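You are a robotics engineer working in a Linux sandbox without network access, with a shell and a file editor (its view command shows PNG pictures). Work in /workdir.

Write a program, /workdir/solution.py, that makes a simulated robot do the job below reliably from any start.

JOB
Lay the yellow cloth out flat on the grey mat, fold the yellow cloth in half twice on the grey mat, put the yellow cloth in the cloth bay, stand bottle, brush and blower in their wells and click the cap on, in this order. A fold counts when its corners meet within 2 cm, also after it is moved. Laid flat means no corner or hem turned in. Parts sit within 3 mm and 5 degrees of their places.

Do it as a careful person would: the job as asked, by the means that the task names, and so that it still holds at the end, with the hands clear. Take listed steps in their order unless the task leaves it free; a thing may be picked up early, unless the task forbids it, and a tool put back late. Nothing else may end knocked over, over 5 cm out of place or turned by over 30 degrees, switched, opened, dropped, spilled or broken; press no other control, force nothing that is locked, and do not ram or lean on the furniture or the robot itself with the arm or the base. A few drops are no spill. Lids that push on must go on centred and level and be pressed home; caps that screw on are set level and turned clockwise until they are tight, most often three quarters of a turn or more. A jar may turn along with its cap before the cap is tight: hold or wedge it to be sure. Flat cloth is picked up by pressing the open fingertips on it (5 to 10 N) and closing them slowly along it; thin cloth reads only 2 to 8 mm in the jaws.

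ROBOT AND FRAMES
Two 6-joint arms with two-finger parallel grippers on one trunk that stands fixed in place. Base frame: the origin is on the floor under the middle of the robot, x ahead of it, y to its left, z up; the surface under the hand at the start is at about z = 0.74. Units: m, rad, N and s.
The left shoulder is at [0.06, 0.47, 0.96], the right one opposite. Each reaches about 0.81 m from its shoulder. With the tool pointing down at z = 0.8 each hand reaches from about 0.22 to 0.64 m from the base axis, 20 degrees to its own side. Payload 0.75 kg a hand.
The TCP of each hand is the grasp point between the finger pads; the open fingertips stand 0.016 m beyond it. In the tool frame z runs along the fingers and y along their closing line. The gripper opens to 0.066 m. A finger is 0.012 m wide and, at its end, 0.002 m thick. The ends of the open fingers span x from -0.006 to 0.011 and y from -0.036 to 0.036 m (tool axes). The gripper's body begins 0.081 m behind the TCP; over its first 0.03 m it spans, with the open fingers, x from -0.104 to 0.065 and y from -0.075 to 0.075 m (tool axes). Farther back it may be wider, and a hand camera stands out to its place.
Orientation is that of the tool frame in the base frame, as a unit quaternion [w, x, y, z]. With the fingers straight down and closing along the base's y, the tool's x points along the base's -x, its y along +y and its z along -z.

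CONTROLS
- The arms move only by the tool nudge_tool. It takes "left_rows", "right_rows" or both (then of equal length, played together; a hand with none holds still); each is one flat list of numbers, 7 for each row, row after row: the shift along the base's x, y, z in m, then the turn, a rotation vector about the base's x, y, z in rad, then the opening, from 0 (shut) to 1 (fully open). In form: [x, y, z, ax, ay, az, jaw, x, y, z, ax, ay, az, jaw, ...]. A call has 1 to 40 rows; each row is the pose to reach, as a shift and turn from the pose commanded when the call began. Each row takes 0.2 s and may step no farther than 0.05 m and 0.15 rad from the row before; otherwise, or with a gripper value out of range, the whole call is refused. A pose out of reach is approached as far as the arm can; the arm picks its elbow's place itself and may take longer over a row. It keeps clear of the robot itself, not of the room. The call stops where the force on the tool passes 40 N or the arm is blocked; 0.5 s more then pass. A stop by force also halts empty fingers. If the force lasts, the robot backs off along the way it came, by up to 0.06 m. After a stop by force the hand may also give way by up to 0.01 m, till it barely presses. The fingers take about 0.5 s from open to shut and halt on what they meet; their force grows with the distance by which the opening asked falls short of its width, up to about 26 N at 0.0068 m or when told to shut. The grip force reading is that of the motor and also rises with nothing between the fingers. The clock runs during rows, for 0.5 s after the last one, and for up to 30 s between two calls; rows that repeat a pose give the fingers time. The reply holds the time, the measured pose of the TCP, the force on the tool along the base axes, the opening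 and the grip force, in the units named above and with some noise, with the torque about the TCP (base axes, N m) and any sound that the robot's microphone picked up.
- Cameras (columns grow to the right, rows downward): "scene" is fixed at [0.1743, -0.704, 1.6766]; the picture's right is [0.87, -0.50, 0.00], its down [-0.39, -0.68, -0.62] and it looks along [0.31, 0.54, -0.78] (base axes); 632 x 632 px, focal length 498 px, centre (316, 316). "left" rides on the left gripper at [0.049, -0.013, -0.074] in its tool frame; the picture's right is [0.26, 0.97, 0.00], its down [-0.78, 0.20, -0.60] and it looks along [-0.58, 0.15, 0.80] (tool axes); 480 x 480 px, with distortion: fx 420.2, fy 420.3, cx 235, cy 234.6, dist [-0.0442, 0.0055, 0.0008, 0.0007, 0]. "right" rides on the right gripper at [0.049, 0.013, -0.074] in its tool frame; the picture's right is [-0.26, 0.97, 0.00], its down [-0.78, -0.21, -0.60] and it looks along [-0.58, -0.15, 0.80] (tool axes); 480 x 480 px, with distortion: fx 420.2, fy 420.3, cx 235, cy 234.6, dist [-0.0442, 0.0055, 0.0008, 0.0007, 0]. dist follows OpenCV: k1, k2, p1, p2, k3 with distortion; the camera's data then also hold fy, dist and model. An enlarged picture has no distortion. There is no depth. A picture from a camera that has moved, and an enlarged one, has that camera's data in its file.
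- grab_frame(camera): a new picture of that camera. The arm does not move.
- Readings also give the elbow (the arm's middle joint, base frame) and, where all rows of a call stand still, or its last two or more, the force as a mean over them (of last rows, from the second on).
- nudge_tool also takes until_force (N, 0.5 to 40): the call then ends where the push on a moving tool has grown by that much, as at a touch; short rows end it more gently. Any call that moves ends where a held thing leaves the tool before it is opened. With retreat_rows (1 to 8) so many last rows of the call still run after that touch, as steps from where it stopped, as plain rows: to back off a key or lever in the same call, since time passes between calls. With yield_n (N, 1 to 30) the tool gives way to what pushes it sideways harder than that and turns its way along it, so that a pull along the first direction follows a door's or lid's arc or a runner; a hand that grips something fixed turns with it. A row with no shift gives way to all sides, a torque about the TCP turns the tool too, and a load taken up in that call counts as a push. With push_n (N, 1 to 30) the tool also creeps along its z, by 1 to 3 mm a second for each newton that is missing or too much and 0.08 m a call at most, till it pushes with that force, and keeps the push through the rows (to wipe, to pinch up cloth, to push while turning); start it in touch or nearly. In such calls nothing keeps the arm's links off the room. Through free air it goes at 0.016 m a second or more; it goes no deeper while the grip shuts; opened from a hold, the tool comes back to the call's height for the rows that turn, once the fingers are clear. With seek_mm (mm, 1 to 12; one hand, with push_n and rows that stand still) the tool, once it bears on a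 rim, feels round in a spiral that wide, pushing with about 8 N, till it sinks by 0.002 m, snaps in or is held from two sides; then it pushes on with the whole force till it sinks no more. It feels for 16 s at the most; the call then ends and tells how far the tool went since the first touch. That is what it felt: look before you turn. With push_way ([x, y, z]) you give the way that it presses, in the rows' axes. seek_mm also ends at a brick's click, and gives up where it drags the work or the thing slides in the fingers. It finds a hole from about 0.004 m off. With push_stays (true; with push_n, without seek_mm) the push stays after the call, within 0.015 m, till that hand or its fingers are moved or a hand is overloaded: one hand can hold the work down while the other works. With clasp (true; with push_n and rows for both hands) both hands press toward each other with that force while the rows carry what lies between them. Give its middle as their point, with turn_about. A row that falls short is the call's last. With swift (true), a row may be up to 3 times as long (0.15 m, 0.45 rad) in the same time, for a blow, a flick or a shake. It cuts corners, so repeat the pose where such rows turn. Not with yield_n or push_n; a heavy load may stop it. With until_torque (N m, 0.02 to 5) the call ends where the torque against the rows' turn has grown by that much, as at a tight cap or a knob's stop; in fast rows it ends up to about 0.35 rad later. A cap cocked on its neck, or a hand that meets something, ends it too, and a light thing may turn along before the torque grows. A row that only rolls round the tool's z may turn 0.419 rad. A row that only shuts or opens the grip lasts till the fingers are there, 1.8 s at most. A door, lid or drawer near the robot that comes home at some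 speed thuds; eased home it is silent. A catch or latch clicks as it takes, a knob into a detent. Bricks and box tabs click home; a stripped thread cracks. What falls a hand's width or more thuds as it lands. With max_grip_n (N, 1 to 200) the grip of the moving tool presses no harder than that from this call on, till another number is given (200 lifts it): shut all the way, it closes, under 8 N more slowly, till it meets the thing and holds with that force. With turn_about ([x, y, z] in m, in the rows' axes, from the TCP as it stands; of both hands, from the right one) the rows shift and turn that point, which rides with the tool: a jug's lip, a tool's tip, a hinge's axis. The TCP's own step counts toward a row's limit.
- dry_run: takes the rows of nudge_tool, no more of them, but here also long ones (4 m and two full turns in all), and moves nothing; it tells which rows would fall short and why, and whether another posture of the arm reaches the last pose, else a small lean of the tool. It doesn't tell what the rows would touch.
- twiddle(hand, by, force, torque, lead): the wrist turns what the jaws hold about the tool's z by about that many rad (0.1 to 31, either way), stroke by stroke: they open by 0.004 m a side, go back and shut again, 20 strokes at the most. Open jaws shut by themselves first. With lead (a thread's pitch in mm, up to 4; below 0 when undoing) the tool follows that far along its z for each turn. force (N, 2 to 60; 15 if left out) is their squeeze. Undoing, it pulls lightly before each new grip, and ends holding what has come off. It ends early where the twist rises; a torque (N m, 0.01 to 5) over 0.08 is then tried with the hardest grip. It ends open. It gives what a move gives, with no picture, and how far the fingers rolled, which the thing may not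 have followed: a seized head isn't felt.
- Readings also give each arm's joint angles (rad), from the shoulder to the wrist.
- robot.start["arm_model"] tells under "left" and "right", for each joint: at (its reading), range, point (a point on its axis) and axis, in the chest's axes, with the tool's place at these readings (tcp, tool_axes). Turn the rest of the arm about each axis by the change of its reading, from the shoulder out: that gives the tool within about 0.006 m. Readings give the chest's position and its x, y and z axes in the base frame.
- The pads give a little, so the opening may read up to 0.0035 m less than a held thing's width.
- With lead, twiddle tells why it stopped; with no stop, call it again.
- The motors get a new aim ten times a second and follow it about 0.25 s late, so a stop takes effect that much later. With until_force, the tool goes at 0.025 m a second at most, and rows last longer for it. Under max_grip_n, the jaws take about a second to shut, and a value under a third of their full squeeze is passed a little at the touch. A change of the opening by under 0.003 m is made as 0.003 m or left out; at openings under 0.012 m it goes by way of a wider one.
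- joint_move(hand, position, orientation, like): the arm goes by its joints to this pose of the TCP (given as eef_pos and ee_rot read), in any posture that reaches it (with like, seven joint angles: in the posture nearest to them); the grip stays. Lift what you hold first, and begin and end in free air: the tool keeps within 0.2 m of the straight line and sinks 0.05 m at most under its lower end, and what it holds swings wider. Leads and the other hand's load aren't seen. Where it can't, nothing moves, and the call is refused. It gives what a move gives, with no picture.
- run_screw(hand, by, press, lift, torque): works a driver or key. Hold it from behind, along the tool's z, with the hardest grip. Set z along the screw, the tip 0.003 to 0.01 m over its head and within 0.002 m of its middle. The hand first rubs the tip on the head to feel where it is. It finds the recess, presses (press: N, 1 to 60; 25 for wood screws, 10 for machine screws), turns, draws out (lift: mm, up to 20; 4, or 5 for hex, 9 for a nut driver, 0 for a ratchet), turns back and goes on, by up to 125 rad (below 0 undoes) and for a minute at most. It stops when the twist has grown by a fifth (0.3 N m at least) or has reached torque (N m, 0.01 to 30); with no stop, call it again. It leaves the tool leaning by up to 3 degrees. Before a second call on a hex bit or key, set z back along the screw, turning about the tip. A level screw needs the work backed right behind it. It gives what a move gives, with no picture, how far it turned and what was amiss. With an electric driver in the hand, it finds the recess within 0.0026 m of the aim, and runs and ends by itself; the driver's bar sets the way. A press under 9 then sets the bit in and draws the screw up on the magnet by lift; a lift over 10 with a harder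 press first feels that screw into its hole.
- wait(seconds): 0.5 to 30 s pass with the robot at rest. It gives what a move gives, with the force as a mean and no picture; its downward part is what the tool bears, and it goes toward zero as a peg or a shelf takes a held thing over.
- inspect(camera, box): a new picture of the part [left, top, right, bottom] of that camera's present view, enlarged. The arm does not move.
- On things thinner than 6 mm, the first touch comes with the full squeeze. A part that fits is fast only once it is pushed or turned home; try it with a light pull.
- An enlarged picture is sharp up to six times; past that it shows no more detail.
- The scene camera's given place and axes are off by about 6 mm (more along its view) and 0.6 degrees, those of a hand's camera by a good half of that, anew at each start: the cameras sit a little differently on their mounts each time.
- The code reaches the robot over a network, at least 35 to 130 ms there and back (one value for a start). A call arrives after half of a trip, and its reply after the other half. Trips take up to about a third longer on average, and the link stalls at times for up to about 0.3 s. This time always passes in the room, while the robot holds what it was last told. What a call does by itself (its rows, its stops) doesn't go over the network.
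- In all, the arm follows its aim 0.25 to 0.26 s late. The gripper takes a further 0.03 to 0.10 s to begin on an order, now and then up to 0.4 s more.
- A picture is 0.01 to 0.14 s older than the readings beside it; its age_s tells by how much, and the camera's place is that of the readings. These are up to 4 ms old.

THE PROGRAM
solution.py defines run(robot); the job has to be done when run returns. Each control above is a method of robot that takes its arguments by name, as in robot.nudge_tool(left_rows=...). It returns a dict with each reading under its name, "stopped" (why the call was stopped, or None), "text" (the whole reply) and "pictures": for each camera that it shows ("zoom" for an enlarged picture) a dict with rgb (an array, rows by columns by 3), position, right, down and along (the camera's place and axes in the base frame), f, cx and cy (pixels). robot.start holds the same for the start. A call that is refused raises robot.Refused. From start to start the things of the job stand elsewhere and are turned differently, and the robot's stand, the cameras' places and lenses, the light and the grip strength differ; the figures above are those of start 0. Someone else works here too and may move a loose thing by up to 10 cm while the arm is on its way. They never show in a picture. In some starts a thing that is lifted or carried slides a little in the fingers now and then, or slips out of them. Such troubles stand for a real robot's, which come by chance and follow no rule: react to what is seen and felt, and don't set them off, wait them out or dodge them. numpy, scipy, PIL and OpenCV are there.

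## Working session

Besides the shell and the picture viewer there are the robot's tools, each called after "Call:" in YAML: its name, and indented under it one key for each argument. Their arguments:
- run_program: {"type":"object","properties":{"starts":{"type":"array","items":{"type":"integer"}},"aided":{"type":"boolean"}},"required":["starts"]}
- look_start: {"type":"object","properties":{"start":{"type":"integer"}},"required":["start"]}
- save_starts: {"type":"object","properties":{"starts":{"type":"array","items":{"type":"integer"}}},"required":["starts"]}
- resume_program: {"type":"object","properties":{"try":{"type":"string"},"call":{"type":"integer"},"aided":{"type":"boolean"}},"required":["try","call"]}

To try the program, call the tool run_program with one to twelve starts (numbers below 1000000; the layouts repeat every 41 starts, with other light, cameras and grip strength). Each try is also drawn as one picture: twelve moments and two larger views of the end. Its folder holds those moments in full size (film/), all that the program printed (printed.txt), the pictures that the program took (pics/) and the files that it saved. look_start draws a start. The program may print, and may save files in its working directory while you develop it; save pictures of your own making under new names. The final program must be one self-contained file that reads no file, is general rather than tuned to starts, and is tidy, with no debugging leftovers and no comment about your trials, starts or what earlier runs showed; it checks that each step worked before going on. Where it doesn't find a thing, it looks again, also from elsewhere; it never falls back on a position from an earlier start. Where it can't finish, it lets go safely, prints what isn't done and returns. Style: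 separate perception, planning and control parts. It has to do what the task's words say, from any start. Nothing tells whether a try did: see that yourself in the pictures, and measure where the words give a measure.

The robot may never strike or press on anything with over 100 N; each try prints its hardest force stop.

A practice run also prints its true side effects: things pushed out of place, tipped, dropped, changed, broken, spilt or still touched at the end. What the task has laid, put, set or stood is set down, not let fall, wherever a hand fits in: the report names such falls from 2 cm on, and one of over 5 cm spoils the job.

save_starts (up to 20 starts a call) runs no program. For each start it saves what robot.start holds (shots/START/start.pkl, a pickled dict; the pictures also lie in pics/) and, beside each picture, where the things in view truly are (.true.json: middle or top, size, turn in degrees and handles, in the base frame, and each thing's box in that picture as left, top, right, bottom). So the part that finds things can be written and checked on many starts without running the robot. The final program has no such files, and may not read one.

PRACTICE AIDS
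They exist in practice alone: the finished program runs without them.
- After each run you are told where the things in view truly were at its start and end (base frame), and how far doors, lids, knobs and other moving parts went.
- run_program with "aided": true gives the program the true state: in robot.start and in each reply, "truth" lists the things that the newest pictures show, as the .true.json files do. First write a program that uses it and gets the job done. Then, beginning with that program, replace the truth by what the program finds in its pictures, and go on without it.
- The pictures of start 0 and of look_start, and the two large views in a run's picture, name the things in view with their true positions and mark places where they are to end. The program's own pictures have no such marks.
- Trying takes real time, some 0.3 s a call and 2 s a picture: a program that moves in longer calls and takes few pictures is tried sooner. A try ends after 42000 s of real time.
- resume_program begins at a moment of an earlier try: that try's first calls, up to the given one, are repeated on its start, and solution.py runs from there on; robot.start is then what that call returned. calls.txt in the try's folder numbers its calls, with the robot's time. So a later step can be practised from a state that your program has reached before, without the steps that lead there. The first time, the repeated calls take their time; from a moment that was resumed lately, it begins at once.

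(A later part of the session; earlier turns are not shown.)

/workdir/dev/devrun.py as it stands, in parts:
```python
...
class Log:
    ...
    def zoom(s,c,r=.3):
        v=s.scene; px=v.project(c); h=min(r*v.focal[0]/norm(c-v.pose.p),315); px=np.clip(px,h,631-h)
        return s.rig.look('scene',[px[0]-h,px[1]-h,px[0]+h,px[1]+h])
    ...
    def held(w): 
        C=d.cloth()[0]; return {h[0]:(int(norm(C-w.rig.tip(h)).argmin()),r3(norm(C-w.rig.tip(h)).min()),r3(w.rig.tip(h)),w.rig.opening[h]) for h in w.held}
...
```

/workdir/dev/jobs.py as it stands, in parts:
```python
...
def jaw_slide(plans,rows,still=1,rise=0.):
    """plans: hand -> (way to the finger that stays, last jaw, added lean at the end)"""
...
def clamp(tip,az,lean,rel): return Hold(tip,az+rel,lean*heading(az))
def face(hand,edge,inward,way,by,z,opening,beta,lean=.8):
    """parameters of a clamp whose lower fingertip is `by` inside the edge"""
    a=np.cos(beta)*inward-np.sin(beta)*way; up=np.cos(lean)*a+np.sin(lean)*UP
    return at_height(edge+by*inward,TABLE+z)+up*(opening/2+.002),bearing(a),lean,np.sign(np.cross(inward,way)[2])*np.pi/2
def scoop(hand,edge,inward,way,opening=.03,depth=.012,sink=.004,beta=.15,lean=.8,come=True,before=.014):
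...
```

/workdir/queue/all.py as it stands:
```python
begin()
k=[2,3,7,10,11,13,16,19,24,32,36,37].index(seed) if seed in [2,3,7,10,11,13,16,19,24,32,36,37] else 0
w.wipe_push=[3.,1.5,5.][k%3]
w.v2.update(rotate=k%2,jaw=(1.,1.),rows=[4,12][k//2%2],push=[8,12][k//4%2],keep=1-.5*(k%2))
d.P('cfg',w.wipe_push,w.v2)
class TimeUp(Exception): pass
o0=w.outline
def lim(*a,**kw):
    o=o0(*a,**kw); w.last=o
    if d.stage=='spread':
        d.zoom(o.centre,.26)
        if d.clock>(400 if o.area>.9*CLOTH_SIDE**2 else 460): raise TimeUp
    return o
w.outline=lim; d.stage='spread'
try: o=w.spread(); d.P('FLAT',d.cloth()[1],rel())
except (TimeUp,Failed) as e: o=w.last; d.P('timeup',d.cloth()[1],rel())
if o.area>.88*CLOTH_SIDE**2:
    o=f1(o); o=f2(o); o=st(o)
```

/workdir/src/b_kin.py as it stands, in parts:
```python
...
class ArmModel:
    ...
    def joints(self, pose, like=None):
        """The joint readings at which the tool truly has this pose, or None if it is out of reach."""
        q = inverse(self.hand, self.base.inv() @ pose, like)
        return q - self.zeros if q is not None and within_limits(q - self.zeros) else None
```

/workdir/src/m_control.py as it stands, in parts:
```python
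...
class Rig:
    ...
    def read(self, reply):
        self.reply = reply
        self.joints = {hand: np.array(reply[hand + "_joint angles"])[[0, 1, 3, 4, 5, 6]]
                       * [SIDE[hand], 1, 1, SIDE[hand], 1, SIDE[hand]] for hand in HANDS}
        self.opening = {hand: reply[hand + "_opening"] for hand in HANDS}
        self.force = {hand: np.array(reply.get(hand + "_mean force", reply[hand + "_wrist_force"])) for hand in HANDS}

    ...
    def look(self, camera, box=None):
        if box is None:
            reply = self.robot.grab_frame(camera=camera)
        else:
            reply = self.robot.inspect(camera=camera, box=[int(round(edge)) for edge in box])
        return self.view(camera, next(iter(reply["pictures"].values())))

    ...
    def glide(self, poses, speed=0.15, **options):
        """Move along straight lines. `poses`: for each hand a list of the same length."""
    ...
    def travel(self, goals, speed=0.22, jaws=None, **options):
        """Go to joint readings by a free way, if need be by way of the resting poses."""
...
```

```bash
cd /workdir; cat dev/jobs.py; echo -----; cat queue/2_a.py.taken; echo -----; cat dev/runner.py; echo ----; cat dev/devrun.py
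```

```text
def begin(src=None):
    global w
    dev_start(d,rig) if src is None else dev_resume(d,rig,src)
    robot.rig=rig; w=d.work=ClothWork(rig); watch_cloth(d)
    if src==2: rig.room.leaflet=Pose([.76,0,0],rot_z(np.radians(-5)))
    if src is not None: w.middle=at_height(d.cloth()[0].mean(0),TABLE)
    w.rounds=20; w.wipe_push=3.
    w.v1=dict(flips=(0,np.pi),jaw=(.55,.55),push=6,rows=4,wider=0,keep=0,travel=.175,trail=.45,inset=(.011,.011),lead=0.008)
    w.v2=dict(rotate=0,flips=(0,np.pi),jaw=(1.,1.),push=8,rows=6,wider=0,keep=1,travel=.16,trail=.45,inset=(.02,.012),lead=0.003); w.v3=dict(jaw=.8,low=.05)
def rel():
    C=d.cloth()[0]; return r3(C-C.mean(0)*[1,1,0]-[0,0,TABLE])
def f1(o=None):
    o=o or w.outline(); d.stage='f1'; w.fold_first(Sheet(o)); o=w.outline(distance=.38); d.P('f1',sorted(misses(d.cloth()[0]))[:2],d.n); return o
def f2(o=None):
    o=o or w.outline(distance=.38); d.stage='f2'; w.fold_second(Sheet(o)); o=w.outline(distance=.3); d.P('f2',max(misses(d.cloth()[0])),rel(),d.n); return o
def st(o=None):
    o=o or w.outline(distance=.3); d.stage='st'; w.stow(Sheet(o)); o=w.outline(['right'],.3,BAY_FLOOR+.004); d.P('st',max(misses(d.cloth()[0])),rel(),r3(rig.calibration.case.inv()(d.cloth()[0]).mean(0))); return o
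def level_hold(hand,point,facing,opening,lean=LEVEL):
    """fingertips level; jaws close across facing"""
    best=None
    for flip in (0,np.pi):
        home=bearing(point-SHOULDER[hand]); f=home+wrap(facing+flip-home)
        for t in sorted(np.arange(-.85,.9,.05),key=abs):
            h=Hold(point,f,t*heading(f)+lean)
            if all(rig.room.admits(hand,p,opening,.005) is not None for p in (h.pose,hover_over(h))):
                c=abs(t)+.15*abs(f-home)
                if best is None or c<best[0]: best=(c,h)
                break
    return best
def any_hand(point,facing,opening):
    o=[(b[0],hand,b[1]) for hand in HANDS for b in [level_hold(hand,point,facing,opening)] if b]
    return min(o,key=lambda x:x[0])[1:]
def mirror(v,way): return v-2*(v@way)*way
def finger_side(hold,way): return np.sign(hold.pose.r[:,1]@way)
def jaw_slide(plans,rows,still=1,rise=0.):
    """plans: hand -> (way to the finger that stays, last jaw, added lean at the end)"""
    T={};J={}
    for hand,(way,last,lean) in plans.items():
        s=Hold.of(hand,rig.tool(hand)); side=finger_side(s,way); j0=max(rig.jaw[hand],rig.opening[hand]/JAW_SPAN)
        pivot=s.tip+side*j0*JAW_SPAN/2*s.pose.r[:,1]; T[hand]=[]; J[hand]=[]
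        for t in np.minimum(1,np.arange(1,rows+still+1)/rows):
            h=s.at(s.tip,s.lean+t*lean); J[hand].append(j0+t*(last-j0))
            h=h.at(pivot+t*t*rise*UP-side*max(J[hand][-1]*JAW_SPAN,.003)/2*h.pose.r[:,1]); T[hand].append(rig.arm(hand).joints(h.pose,rig.joints[hand]))
        T[hand]=np.array(T[hand])
    return rig.play(T,J)
def drag2(points,goals,push=4.):
    S={h:plan_stroke(rig.room,h,at_height(points[h],TABLE),at_height(goals[h],TABLE)) for h in points}
    w.approach({h:s[0] for h,s in S.items()},{h:0. for h in S}); w.stroke(S,push)
def strip_state():
    o=w.outline(distance=.38); sh=Sheet(o); K=d.cloth()[0]; far=np.argsort(-(K@sh.ahead))[:2]; near=np.argsort(K@sh.ahead)[:2]
    far=far[np.argsort(K[far,2])]; near=near[np.argsort(K[near,2])]
    def show(what):
        K=d.cloth()[0]; m=K[near].mean(0)*[1,1,0]+[0,0,TABLE]; R=np.array([sh.ahead,sh.across,UP]).T
        d.P(what,'far',r3((K[far]-m)@R),'near',r3((K[near]-m)@R),'at',r3(m[:2]),'max',max(misses(K)),[rig.opening[h] for h in HANDS])
    return sh,far,near,show
def both_look(): [rig.look(h) for h in HANDS]

def clamp(tip,az,lean,rel): return Hold(tip,az+rel,lean*heading(az))
def face(hand,edge,inward,way,by,z,opening,beta,lean=.8):
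    """parameters of a clamp whose lower fingertip is `by` inside the edge"""
    a=np.cos(beta)*inward-np.sin(beta)*way; up=np.cos(lean)*a+np.sin(lean)*UP
    return at_height(edge+by*inward,TABLE+z)+up*(opening/2+.002),bearing(a),lean,np.sign(np.cross(inward,way)[2])*np.pi/2
def scoop(hand,edge,inward,way,opening=.03,depth=.012,sink=.004,beta=.15,lean=.8,come=True,before=.014):
    H=lambda by,z=0.: clamp(*face(hand,edge,inward,way,by,z,opening,beta,lean)); jaw=opening/JAW_SPAN
    if come: rig.travel({hand:rig.arm(hand).joints(H(-.025,.035).pose)},hold=1,jaws={hand:jaw})
    rig.glide({hand:[H(-before,.012).pose]},.08); rig.glide({hand:[H(-before,-sink).pose]},.04)
    z=rig.tip(hand)[2]-H(0).tip[2]; d.P(' touched at',r3(z),r3(rig.force[hand]/1000))
    if z<-sink+.0015: rig.glide({hand:[H(-before,z-sink).pose]},.04); z=rig.tip(hand)[2]-H(0).tip[2]; d.P(' touched at',r3(z),r3(rig.force[hand]/1000))
    rig.glide({hand:[H(depth,z).pose]},.03); rig.look(hand)
    d.P(' scoop',hand,'short by',r3(H(depth,z).tip-rig.tip(hand)),r3(rig.force[hand]/1000))
    jaw_slide({hand:(-inward,0.,LEVEL)},4,2,rise=sink+.003); w.held[hand]=0.; rig.look(hand)
def flip_poses(A,B,n=16,more=.3,apex=.5,power=1.3):
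    """A, B: clamp parameters"""
    P=[]
    for t in np.arange(1,n+1)/n:
        a=np.pi*t; s=.5-.5*np.sign(np.cos(a))*abs(np.cos(a))**(2/power); z=abs(np.sin(a))**(2/power)
        r=.5+.5*np.sign(2*t-1)*abs(2*t-1)**1.3
        P.append(clamp(A[0]+s*(B[0]-A[0])+(apex*z*norm(B[0]-A[0])+.006*np.sin(a))*UP,A[1]+s*wrap(B[1]-A[1]),A[2]+t*(B[2]-A[2])+more*z,A[3]+r*(B[3]-A[3])).pose)
    return P
def plan_flip(room,hand,q,A,tip,inward,way,beta0,**kw):
    arm=room.calibration.arm[hand]
    for c,beta,lean,short in sorted((abs(b-beta0)+.5*abs(l-.85)+.8*s,b,l,s) for b in np.arange(-.1,.65,.1) for l in (.75,.85,.95) for s in np.arange(0,.75,.1)):
        B=(tip,bearing(np.cos(beta)*inward+np.sin(beta)*way),lean,A[3]+np.sign(A[3])*(np.pi-short)); end=clamp(*B).pose
        qe=arm.joints(end)
        if qe is None or abs(qe[5])>2.85 or arm.joints(end.shifted(.012*unit(at_height(end.p-SHOULDER[hand],0)))) is None: continue
        P=flip_poses(A,B,**kw); path=straight_path(arm,q,P)
        if path is not None and min(room.clearance(hand,x,.003) for x in path[::2])>0.: return P,B,(round(beta,2),lean,round(short,2)),path
    return None
def facefold(sh,C,T,show,width=.05,gather=.014,inset=.04,push=6.,beta=.15,opening=.03,depth=.012,high=.012,stop=None,**kw):
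    """C: moving corners by hand, T(): targets"""
    way=sh.ahead; inward={'left':-sh.across,'right':sh.across}
    tail={'left':width/2+.004,'right':.02}; E={h:at_height(C[h]+tail[h]*way,TABLE) for h in HANDS}
    helper=Hold(E['left']+inset*inward['left'],bearing(sh.across),.45*sh.across)
    hover=clamp(*face('left',E['left'],inward['left'],way,-.025,.035,opening,beta)).pose
    rig.travel({'left':rig.arm('left').joints(hover),'right':rig.arm('right').joints(hover_over(helper))},hold=1,jaws={'left':opening/JAW_SPAN,'right':width/JAW_SPAN})
    w.touch({'right':helper},{'right':width/JAW_SPAN},push); show('pressed')
    rig.grip({'right':(width-gather)/JAW_SPAN},3); show('arched'); rig.look('right')
    scoop('left',E['left'],inward['left'],way,opening,depth,beta=beta,come=False); show('scooped')
    rig.shift({'right':[.006*UP]},.03); rig.grip({'right':width/JAW_SPAN}); rig.withdraw(['right']); 
    rig.shift({'left':[.008*UP]},.03); show('lifted'); rig.look('left')
    if stop=='left': return
    scoop('right',E['right'],inward['right'],way,.024,depth+.003,beta=beta); show('both')
    turn_over(sh,T,show,tail,beta,depth,high,**kw)
def params(h):
    H=Hold.of(h,rig.tool(h)); return (H.tip,bearing(H.lean),norm(H.lean),wrap(H.facing-bearing(H.lean)))
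def turn_over(sh,T,show,tail,beta=.15,depth={'left':.012,'right':.02},high=.02,pull=LEVEL,wide=.02,cut=13,**kw):
    way=sh.ahead; inward={'left':-sh.across,'right':sh.across}
    rig.glide({h:[rig.tool(h).shifted(.008*UP),rig.tool(h).shifted(pull+.008*UP)] for h in HANDS},.05); show('pulled')
    def goal(h): return at_height(T()[h]-tail[h]*way+depth[h]*inward[h],TABLE+high)
    plans={h:plan_flip(rig.room,h,rig.joints[h],params(h),goal(h),inward[h],way,beta,**kw) for h in HANDS}
    d.P('ends',[p and [float(x) for x in p[2]] for p in plans.values()])
    rig.glide({h:p[0][:8] for h,p in plans.items()},.1); show('top'); d.zoom(rig.tip('left')-.06*UP-.06*LEFTWARD,.17)
    rig.glide({h:p[0][8:cut] for h,p in plans.items()},.1); show('late'); both_look(); d.zoom(rig.tip('left')-.06*LEFTWARD-.04*UP,.17)
    fix={h:goal(h)-p[1][0] for h,p in plans.items()}
    rig.glide({h:[x.shifted(fix[h]) for x in p[0][cut:]] for h,p in plans.items()},.06); rig.settle({h:p[0][-1].shifted(fix[h]) for h,p in plans.items()},.002,2); show('down'); both_look(); d.zoom(rig.tip('left')-.06*AHEAD-.06*LEFTWARD,.17)
    w.held={}; jaw_slide({h:(-inward[h],wide/JAW_SPAN,LEVEL) for h in HANDS},3,1); show('opened')
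    rig.shift({h:[-.035*heading(p[1][1])+.006*UP] for h,p in plans.items()},.04); show('out'); both_look(); rig.withdraw(HANDS,.04)
-----
begin(2); K0=d.cloth()[0]; far=np.array([0,1]); near=np.array([3,2]); w.held={'left':0.}
class sh: ahead=unit([317,-19,0]); across=np.cross(UP,ahead)
def show(what):
    K=d.cloth()[0]; m=K[far].mean(0)*[1,1,0]+[0,0,TABLE]; R=np.array([sh.ahead,sh.across,UP]).T
    d.P(what,'far',r3((K[far]-m)@R),'near',r3((K[near]-m)@R),'at',r3(m[:2]),'max',max(misses(K)),[rig.opening[h] for h in HANDS])
def T():
    m=at_height(d.cloth()[0][far].mean(0),TABLE); return {'left':m+.003*sh.across,'right':m-.143*sh.across}
scoop('right',np.array([.306,-.159,TABLE])+.02*sh.ahead,sh.across,sh.ahead,.034,.026); show('both')
turn_over(sh,T,show,{'left':.024,'right':.02},pull=np.array([-.05,.04,0]))
w.middle=d.cloth()[0].mean(0)-.08*AHEAD-.08*LEFTWARD; w.outline(distance=.3); show('end')
-----
import sys; sys.path.insert(0,'/workdir/dev')
from devrun import *
def run(robot):
    seed=seed_of(); name=None
    for f in sorted(glob.glob(f'/workdir/queue/{seed}_*.py')):
        try: os.rename(f,f+'.taken'); name=f; break
        except OSError: pass
    code=open(name+'.taken').read() if name else open('/workdir/queue/all.py').read()
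    open('job.py','w').write(code); print(name,time.strftime('%X'))
    d=Log(robot); rig=Rig(robot); G=dict(globals(),d=d,rig=rig,robot=robot,seed=seed,rng=np.random.default_rng(seed))
    try: exec(compile(open('/workdir/dev/jobs.py').read(),'jobs.py','exec'),G); exec(compile(code,'job.py','exec'),G)
    except Exception as e:
        d.P('ERR',[(f.filename.split("/")[-1],f.lineno) for f in traceback.extract_tb(sys.exc_info()[2])[1:] if 'devrun' not in f.filename],repr(e))
    finally: d.save()
----
"""logging harness around src"""
import sys,time,traceback; sys.path.insert(0,'/workdir/dev')
from exp import *
import lib
class Log:
    def __init__(s,robot):
        s.robot=robot; s.truth={}; s.L=[]; s.t0=time.time(); s.f=open('log.txt','w'); s.g=open('trace.txt','w'); s.clock=0; s.n=0; s.stage='start'; s.rig=None; s.events=[]
        s.note(robot.start)
        for n in ('nudge_tool','wait','grab_frame','inspect'):
            def wrapf(f):
                def g(**k):
                    r=f(**k); s.n+=1; s.note(r); s.trace(k,r); return r
                return g
            setattr(robot,n,wrapf(getattr(robot,n)))
        look=Rig.look
        def look2(rig,cam,box=None):
            v=look(rig,cam,box); s.L.append(dict(v=v,stage=s.stage,n=s.n,clock=s.clock,truth=dict(s.truth))); return v
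        Rig.look=look2
    def note(s,r):
        s.clock=r.get('clock',s.clock)
        for t in r.get('truth') or []: s.truth[t['name']]=t
        if r.get('stopped'): s.p('STOP',r['stopped'])
    def trace(s,k,r):
        if 'left_wrist_force' in r: print(s.n,'%.1f'%s.clock,{a:(len(b)//7 if a.endswith('rows') else b) for a,b in k.items()},*[(h[0],r3(r[h+'_eef_pos']),[round(x) for x in r[h+'_wrist_force']],r[h+'_opening']) for h in HANDS],r.get('stopped') or '',file=s.g,flush=True)
    def p(s,*a): print('[%d %.0f]'%(s.n,s.clock),' '.join(map(str,a)).replace('np.float64','').replace('np.True_','True').replace('np.False_','False'),file=s.f,flush=True)
    def P(s,*a): s.p(*a); print('[%.0f]'%s.clock,*a)
    def mine(s,p): return s.rig.calibration.case(np.array(p)-np.r_[s.bay,0])
    def cloth(s):
        t=s.truth['yellow cloth']; return s.mine(t['own_corners']),t['lies_open']
    def wrap(s,cls,name,after=None,before=None):
        f=getattr(cls,name)
        def g(self,*a,**k):
            if before: before(self,*a,**k)
            try: r=f(self,*a,**k)
            except Exception as e: s.p(name,'raised',repr(e)); raise
            if after: after(self,r,*a,**k)
            return r
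        setattr(cls,name,g)
    def zoom(s,c,r=.3):
        v=s.scene; px=v.project(c); h=min(r*v.focal[0]/norm(c-v.pose.p),315); px=np.clip(px,h,631-h)
        return s.rig.look('scene',[px[0]-h,px[1]-h,px[0]+h,px[1]+h])
    def save(s):
        out=[]
        for e in s.L:
            d=e['v'].__dict__.copy(); d['pose']=(d['pose'].p,d['pose'].r); d['read']=(d['read'].p,d['read'].r); d['rgb']=cv2.imencode('.png',d['rgb'])[1].tobytes()
            out.append({**{k:v for k,v in e.items() if k!='v'},'view':d})
        cal=s.rig.calibration; lf=s.rig.room.leaflet
        pickle.dump(dict(L=out,cal=(cal.rough,cal.errors,cal.covariance),bay=getattr(s,'bay',None),events=s.events,leaflet=(lf.p,lf.r)),open('dev.pkl','wb'))
        print('real',round(time.time()-s.t0))
def load_dev(run):
    D=pickle.load(open(f'/workdir/runs/{run}/dev.pkl','rb'))
    cal=Calibration(D['cal'][0][:3],D['cal'][0][3:]); cal.adopt(D['cal'][1]); cal.covariance=D['cal'][2]; D['cal']=cal
    for e in D['L']:
        v=View.__new__(View); v.__dict__.update(e['view']); v.pose=Pose(*v.pose); v.read=Pose(*v.read); v.rgb=cv2.imdecode(np.frombuffer(v.rgb,np.uint8),1); e['v']=v
    D['mine']=lambda p: cal.case(np.array(p)-np.r_[D['bay'],0])
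    return D
def dev_start(d,rig):
    robot=d.robot; d.rig=rig
    V={c:rig.view(c,p) for c,p in robot.start['pictures'].items()}
    cal=rig.calibration=Calibration(*find_fixtures(list(V.values()),{h:rig.arm(h) for h in HANDS})); rig.room=Room(cal)
    cal.add(V['scene']); d.scene=V['scene']; d.bay=np.array(d.truth['cloth bay']['top'][:2])
    for h in HANDS: cal.add_fingers(V[h]); cal.add(V[h])
    views=list(V.values())
    for R,L in [((-.05,0,0,-.5,0,.42),(0,.12,0,-.3,0,.42)),((-.1,.15,.5,-.1,.3,.36),(.0,.1,.5,.2,-.5,.33)),((0,0,-.7,0,-.3,.3),(-.05,.1,-.5,.1,.6,.3)),((0,.3,.3,.2,-.6,.3),(0,.2,-.2,-.2,-.3,.4))]:
        g={'right':plan_view(rig.room,'right',cal.case([R[0],R[1],TABLE]),R[5],None,*R[2:5])}
        g['left']=plan_view(rig.room,'left',cal.mat([L[0],L[1],TABLE]),L[5],{**rig.joints,**g} if g['right'] is not None else None,*L[2:5])
        g={h:q for h,q in g.items() if q is not None}
        rig.travel(g,hold=1)
        for h in g: views.append(rig.look(h)); cal.add(views[-1])
    lf=find_leaflet(views,cal)
    if lf is not None: rig.room.leaflet,rig.room.leaflet_half=lf,LEAFLET_HALF+.02
    d.p('doubt',[round(cal.doubt(h,cal.mat([0,.1*-SIDE[h],.78]))*1000,1) for h in HANDS],'leaflet',None if lf is None else (r3(cal.mat.inv()(lf.p)),round(np.degrees(bearing(lf.r[:,0])))))
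    true_parts(d)
def watch_cloth(d):
    def state(): C,o=d.cloth(); return r3(C),o
    def held(w): 
        C=d.cloth()[0]; return {h[0]:(int(norm(C-w.rig.tip(h)).argmin()),r3(norm(C-w.rig.tip(h)).min()),r3(w.rig.tip(h)),w.rig.opening[h]) for h in w.held}
    def after_outline(w,o,*a,**k):
        C,op=d.cloth(); d.events.append(dict(kind='outline',stage=d.stage,n=d.n,points=o.points,known=o.known,centre=o.centre,area=o.area,C=C,open=op,tips=[(t.index,t.point,t.out,t.angles) for t in o.tips]))
        d.p('outline area %.2f'%(o.area/CLOTH_SIDE**2),state(),[(round(t.score,2),int(norm(C-t.point).argmin()),r3(norm((C-t.point)[:,:2]).min())) for t in o.tips if t.score>.2])
        if o.area>.2*CLOTH_SIDE**2 and (o.area>.85*CLOTH_SIDE**2 or d.stage!='spread'):
            sh=Sheet(o); d.p('   sheet',r3(sh.sides),'ragged',r3(sh.ragged),'blunt',r3(sh.blunt),'true sides',r3(norm(C-np.roll(C,-1,0))))
    d.wrap(ClothWork,'outline',after_outline)
    d.wrap(ClothWork,'pinch',lambda w,r,*a,**k:d.p('pinched',held(w),state()),lambda w,holds,jaws,*a,**k:d.p('pinch',{h[0]:(r3(x.tip),round(x.facing,2),round(norm(x.lean),2),jaws[h]) for h,x in holds.items()},state()))
    d.wrap(ClothWork,'carry',lambda w,r,*a,**k:d.p('carried',held(w),state()))
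    d.wrap(ClothWork,'stretch',lambda w,r,*a,**k:d.p('stretched',r3(r),held(w)))
    d.wrap(ClothWork,'release',lambda w,r,*a,**k:d.p('released',state()))
    def laid(w,r,*a,**k): d.p('variant',{a:round(float(b),3) for a,b in getattr(w,'v',{}).items()}); w.v={}
    d.wrap(ClothWork,'spread_once',laid)
    d.wrap(ClothWork,'shift',lambda w,r,*a,**k:d.p('shifted',state()))
    def sm(w,o,q,places): d.p('smooth',{int(k):(bool(v),r3(q.lack[k])) for k,v in places.items()},'support %.2f'%q.support,r3(q.corners[:,:2]))
    d.wrap(ClothWork,'smooth',None,sm)
    def pre(w,S,push): w.C0=d.cloth()[0]
    def stroked(w,r,S,push):
        C,op=d.cloth()
        for h,(a,b) in S.items():
            k=norm(C-b.tip).argmin(); u=unit(b.tip-a.tip); f=lambda c:r3([(c-b.tip)@u+.012,(c-b.tip)@np.cross(UP,u),c[2]-TABLE])
            d.p('stroke',h[0],r3(a.tip[:2]),r3(b.tip[:2]),'lean %.1f'%norm(a.lean),'c%d'%k,f(w.C0[k]),'->',f(C[k]),'others',r3(np.delete(norm(C-w.C0),k)),op)
    d.wrap(ClothWork,'stroke',stroked,pre)
    d.wrap(ClothWork,'pinch_edge',lambda w,r,*a,**k:d.p('pinched',held(w),state()),lambda w,*a:d.p('pinch edge',state()))
    def hang(rig,r,*a,**k):
        if d.work.held: d.p('hang',held(d.work),state()); d.zoom(np.mean([rig.tip(h) for h in d.work.held],0)-.1*UP,.27)
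    d.wrap(Rig,'wait',hang)
def misses(C):
    D=norm(C[:,None]-C[None]); return r3(D[np.triu_indices(4,1)])

def dev_resume(d,rig,run):
    """take the calibration of an earlier try"""
    d.rig=rig
    if isinstance(run,int): cal=load_cal(run); d.bay=cal.bay; pic=pickle.load(open(f'/workdir/dev/cal_{run}.pkl','rb'))[4]; lf=None
    else: D=load_dev(run); cal=D['cal']; d.bay=D['bay']; lf=Pose(*D['leaflet']); pic=pickle.load(open(f'/workdir/shots/{int(run.split("start")[1])}/start.pkl','rb'))['pictures']['scene']
    rig.calibration=cal; rig.room=Room(cal); d.scene=rig.view('scene',pic)
    for h in HANDS:
        if d.robot.start[h+'_grasp_force']>5: rig.jaw[h]=0.
    if lf is not None: rig.room.leaflet,rig.room.leaflet_half=lf,LEAFLET_HALF+.02
    rig.look('scene'); true_parts(d)
```

```bash
cd /workdir; python - <<'E'
import re
s=open('dev/jobs.py').read()
a=s.index('def scoop('); b=s.index('def flip_poses')
new='''def scoop(hand,edge,inward,way,opening=.03,depth=.012,sink=.003,beta=.15,lean=.8,come=True,before=.016,skim=.001):
    H=lambda by,z=0.: clamp(*face(hand,edge,inward,way,by,z,opening,beta,lean)); jaw=opening/JAW_SPAN
    if come: rig.travel({hand:rig.arm(hand).joints(H(-.025,.035).pose)},hold=1,jaws={hand:jaw})
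    rig.glide({hand:[H(-before,.012).pose]},.08); rig.glide({hand:[H(-before,-sink).pose]},.04)
    z=rig.tip(hand)[2]-H(0).tip[2]; d.P(' touched at',r3(z),r3(rig.force[hand]/1000))
    if z<-sink+.0015: rig.glide({hand:[H(-before,z-sink).pose]},.04); z=rig.tip(hand)[2]-H(0).tip[2]; d.P(' touched at',r3(z),r3(rig.force[hand]/1000))
    rig.glide({hand:[H(-before+.003,z+skim).pose]},.03); d.P(' skim',r3(H(-before+.003,z+skim).tip-rig.tip(hand)),r3(rig.force[hand]/1000)); rig.look(hand); d.zoom(edge,.06)
    rig.glide({hand:[H(depth/2,z+skim).pose]},.03); rig.look(hand); d.zoom(edge,.06)
    d.P(' half',hand,'short by',r3(H(depth/2,z+skim).tip-rig.tip(hand)),r3(rig.force[hand]/1000))
    rig.glide({hand:[H(depth,z+skim).pose]},.03); rig.look(hand); d.zoom(edge,.06)
    d.P(' scoop',hand,'short by',r3(H(depth,z+skim).tip-rig.tip(hand)),r3(rig.force[hand]/1000))
    jaw_slide({hand:(-inward,0.,LEVEL)},4,2,rise=.003); w.held[hand]=0.; rig.look(hand); d.zoom(edge,.06)
'''
open('dev/jobs.py','w').write(s[:a]+new+s[b:])
E
cp queue/2_a.py.taken queue/2_a.py
```

```text
(no output)
```

Call:
resume_program:
  try: "040_start2"
  call: 118
  aided: true

```text
start 2: the program ran to its end; ended at 217 s after 37 calls; force stops 0; side effects: none; picture: runs/043_start2/film.png
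truly, at the start (base frame, m): yellow cloth middle [0.498, 0.123, 0.76], its own corners [[0.409, 0.2, 0.75], [0.433, 0.126, 0.741], [0.521, 0.012, 0.742], [0.519, 0.205, 0.752]], 24% lying open; cloth bay top [0.473, -0.47, 0.752], turned -90.0 degrees; screen cleaner bottle middle [0.323, -0.343, 0.799], turned 158.0 degrees; red vent brush middle [0.329, -0.498, 0.79], turned -90.0 degrees; black dust blower middle [0.329, -0.565, 0.798], turned -90.0 degrees; blue spray cap middle [0.329, -0.44, 0.762], turned -90.0 degrees; cleaning board middle [0.467, -0.47, 0.744], turned -90.0 degrees; blue cleaning case middle [0.502, -0.47, 0.762], turned -90.0 degrees; white lead plug middle [0.596, -0.643, 0.752], turned 0.0 degrees
truly, at the end (base frame, m): yellow cloth middle [0.485, -0.085, 0.746], its own corners [[0.563, -0.022, 0.741], [0.553, -0.011, 0.745], [0.564, -0.009, 0.741], [0.553, -0.022, 0.762]], 27% lying open; grey mat top [0.485, -0.12, 0.74], turned -90.0 degrees; cloth bay top [0.473, -0.47, 0.752], turned -90.0 degrees; screen cleaner bottle middle [0.323, -0.343, 0.799], turned 158.0 degrees; red vent brush middle [0.329, -0.498, 0.79], turned -90.0 degrees; black dust blower middle [0.329, -0.565, 0.798], turned -90.0 degrees; blue spray cap middle [0.329, -0.44, 0.762], turned -90.0 degrees; cleaning board middle [0.467, -0.47, 0.744], turned -90.0 degrees; blue cleaning case middle [0.502, -0.47, 0.762], turned -90.0 degrees
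/workdir/queue/2_a.py 13:47:12
[185]  touched at 0 [-10, -6, 12]
[185]  skim [0, -1, 1] [-2, -3, -4]
[187]  half right short by [-5, 6, 1] [-6, -17, 14]
[189]  scoop right short by [5, -6, 0] [-7, -6, 5]
[190] both far [[4, -5, 1], [-4, 5, 5]] near [[-306, 6, 6], [-314, 10, 17]] at [617, -37] max 319 [0.0023, 0.002]
[193] pulled far [[4, -5, 1], [-4, 5, 5]] near [[-305, 13, 18], [-314, 16, 31]] at [568, -6] max 320 [0.0023, 0.002]
[193] ends [[0.2, 0.95, 0.2], [0.1, 0.85, 0.0]]
[197] top far [[5, -4, 1], [-5, 4, 4]] near [[-158, -3, 171], [-138, -4, 188]] at [555, -2] max 236 [0.0023, 0.002]
[199] late far [[5, -4, 1], [-5, 4, 5]] near [[-48, -14, 91], [-27, -1, 86]] at [554, -2] max 105 [0.0023, 0.002]
[203] down far [[5, -4, 1], [-5, 4, 4]] near [[-12, -14, 33], [-7, 7, 24]] at [553, -2] max 38 [0.0023, 0.0023]
[205] opened far [[5, -6, 1], [-5, 6, 5]] near [[-4, -5, 22], [6, 8, 1]] at [561, -12] max 27 [0.0199, 0.0203]
[206] out far [[5, -5, 1], [-5, 5, 5]] near [[-5, -6, 22], [6, 8, 1]] at [562, -13] max 27 [0.0199, 0.0203]
[216] end far [[5, -5, 1], [-5, 5, 5]] near [[-5, -6, 22], [6, 8, 1]] at [561, -20] max 27 [0.0659, 0.0659]
real 424
```

```bash
cd /workdir; cat dev/shots.py; python dev/shots.py 043_start2 /tmp/a.png 6; ls runs/043_start2
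```

```text
"""python shots.py RUN out cols [from to]: the program's pictures with the true corners"""
import sys; sys.path.insert(0,'/workdir/dev')
from devrun import *
D=load_dev(sys.argv[1]); a,b=(int(sys.argv[4]),int(sys.argv[5])) if len(sys.argv)>4 else (2,9999); I=[]; N=[]
for e in D['L']:
    if a<=e['n']<=b:
        im=e['v'].rgb.copy(); t=e['truth'].get('yellow cloth')
        if t:
            for k,p in enumerate(e['v'].project(D['mine'](t['own_corners']))): p=tuple(np.clip(p,-999,999).astype(int)); cv2.circle(im,p,3,(255,0,0),1); cv2.putText(im,str(k),(p[0]+4,p[1]-4),0,.45,(255,0,0),1)
        I.append(im); N.append(f"{e['n']} {e['v'].camera}")
montage(I,sys.argv[2],int(sys.argv[3]),400,N)
calls.txt
dev.pkl
film
film.png
job.py
log.txt
pics
printed.txt
solution.py
trace.txt
```

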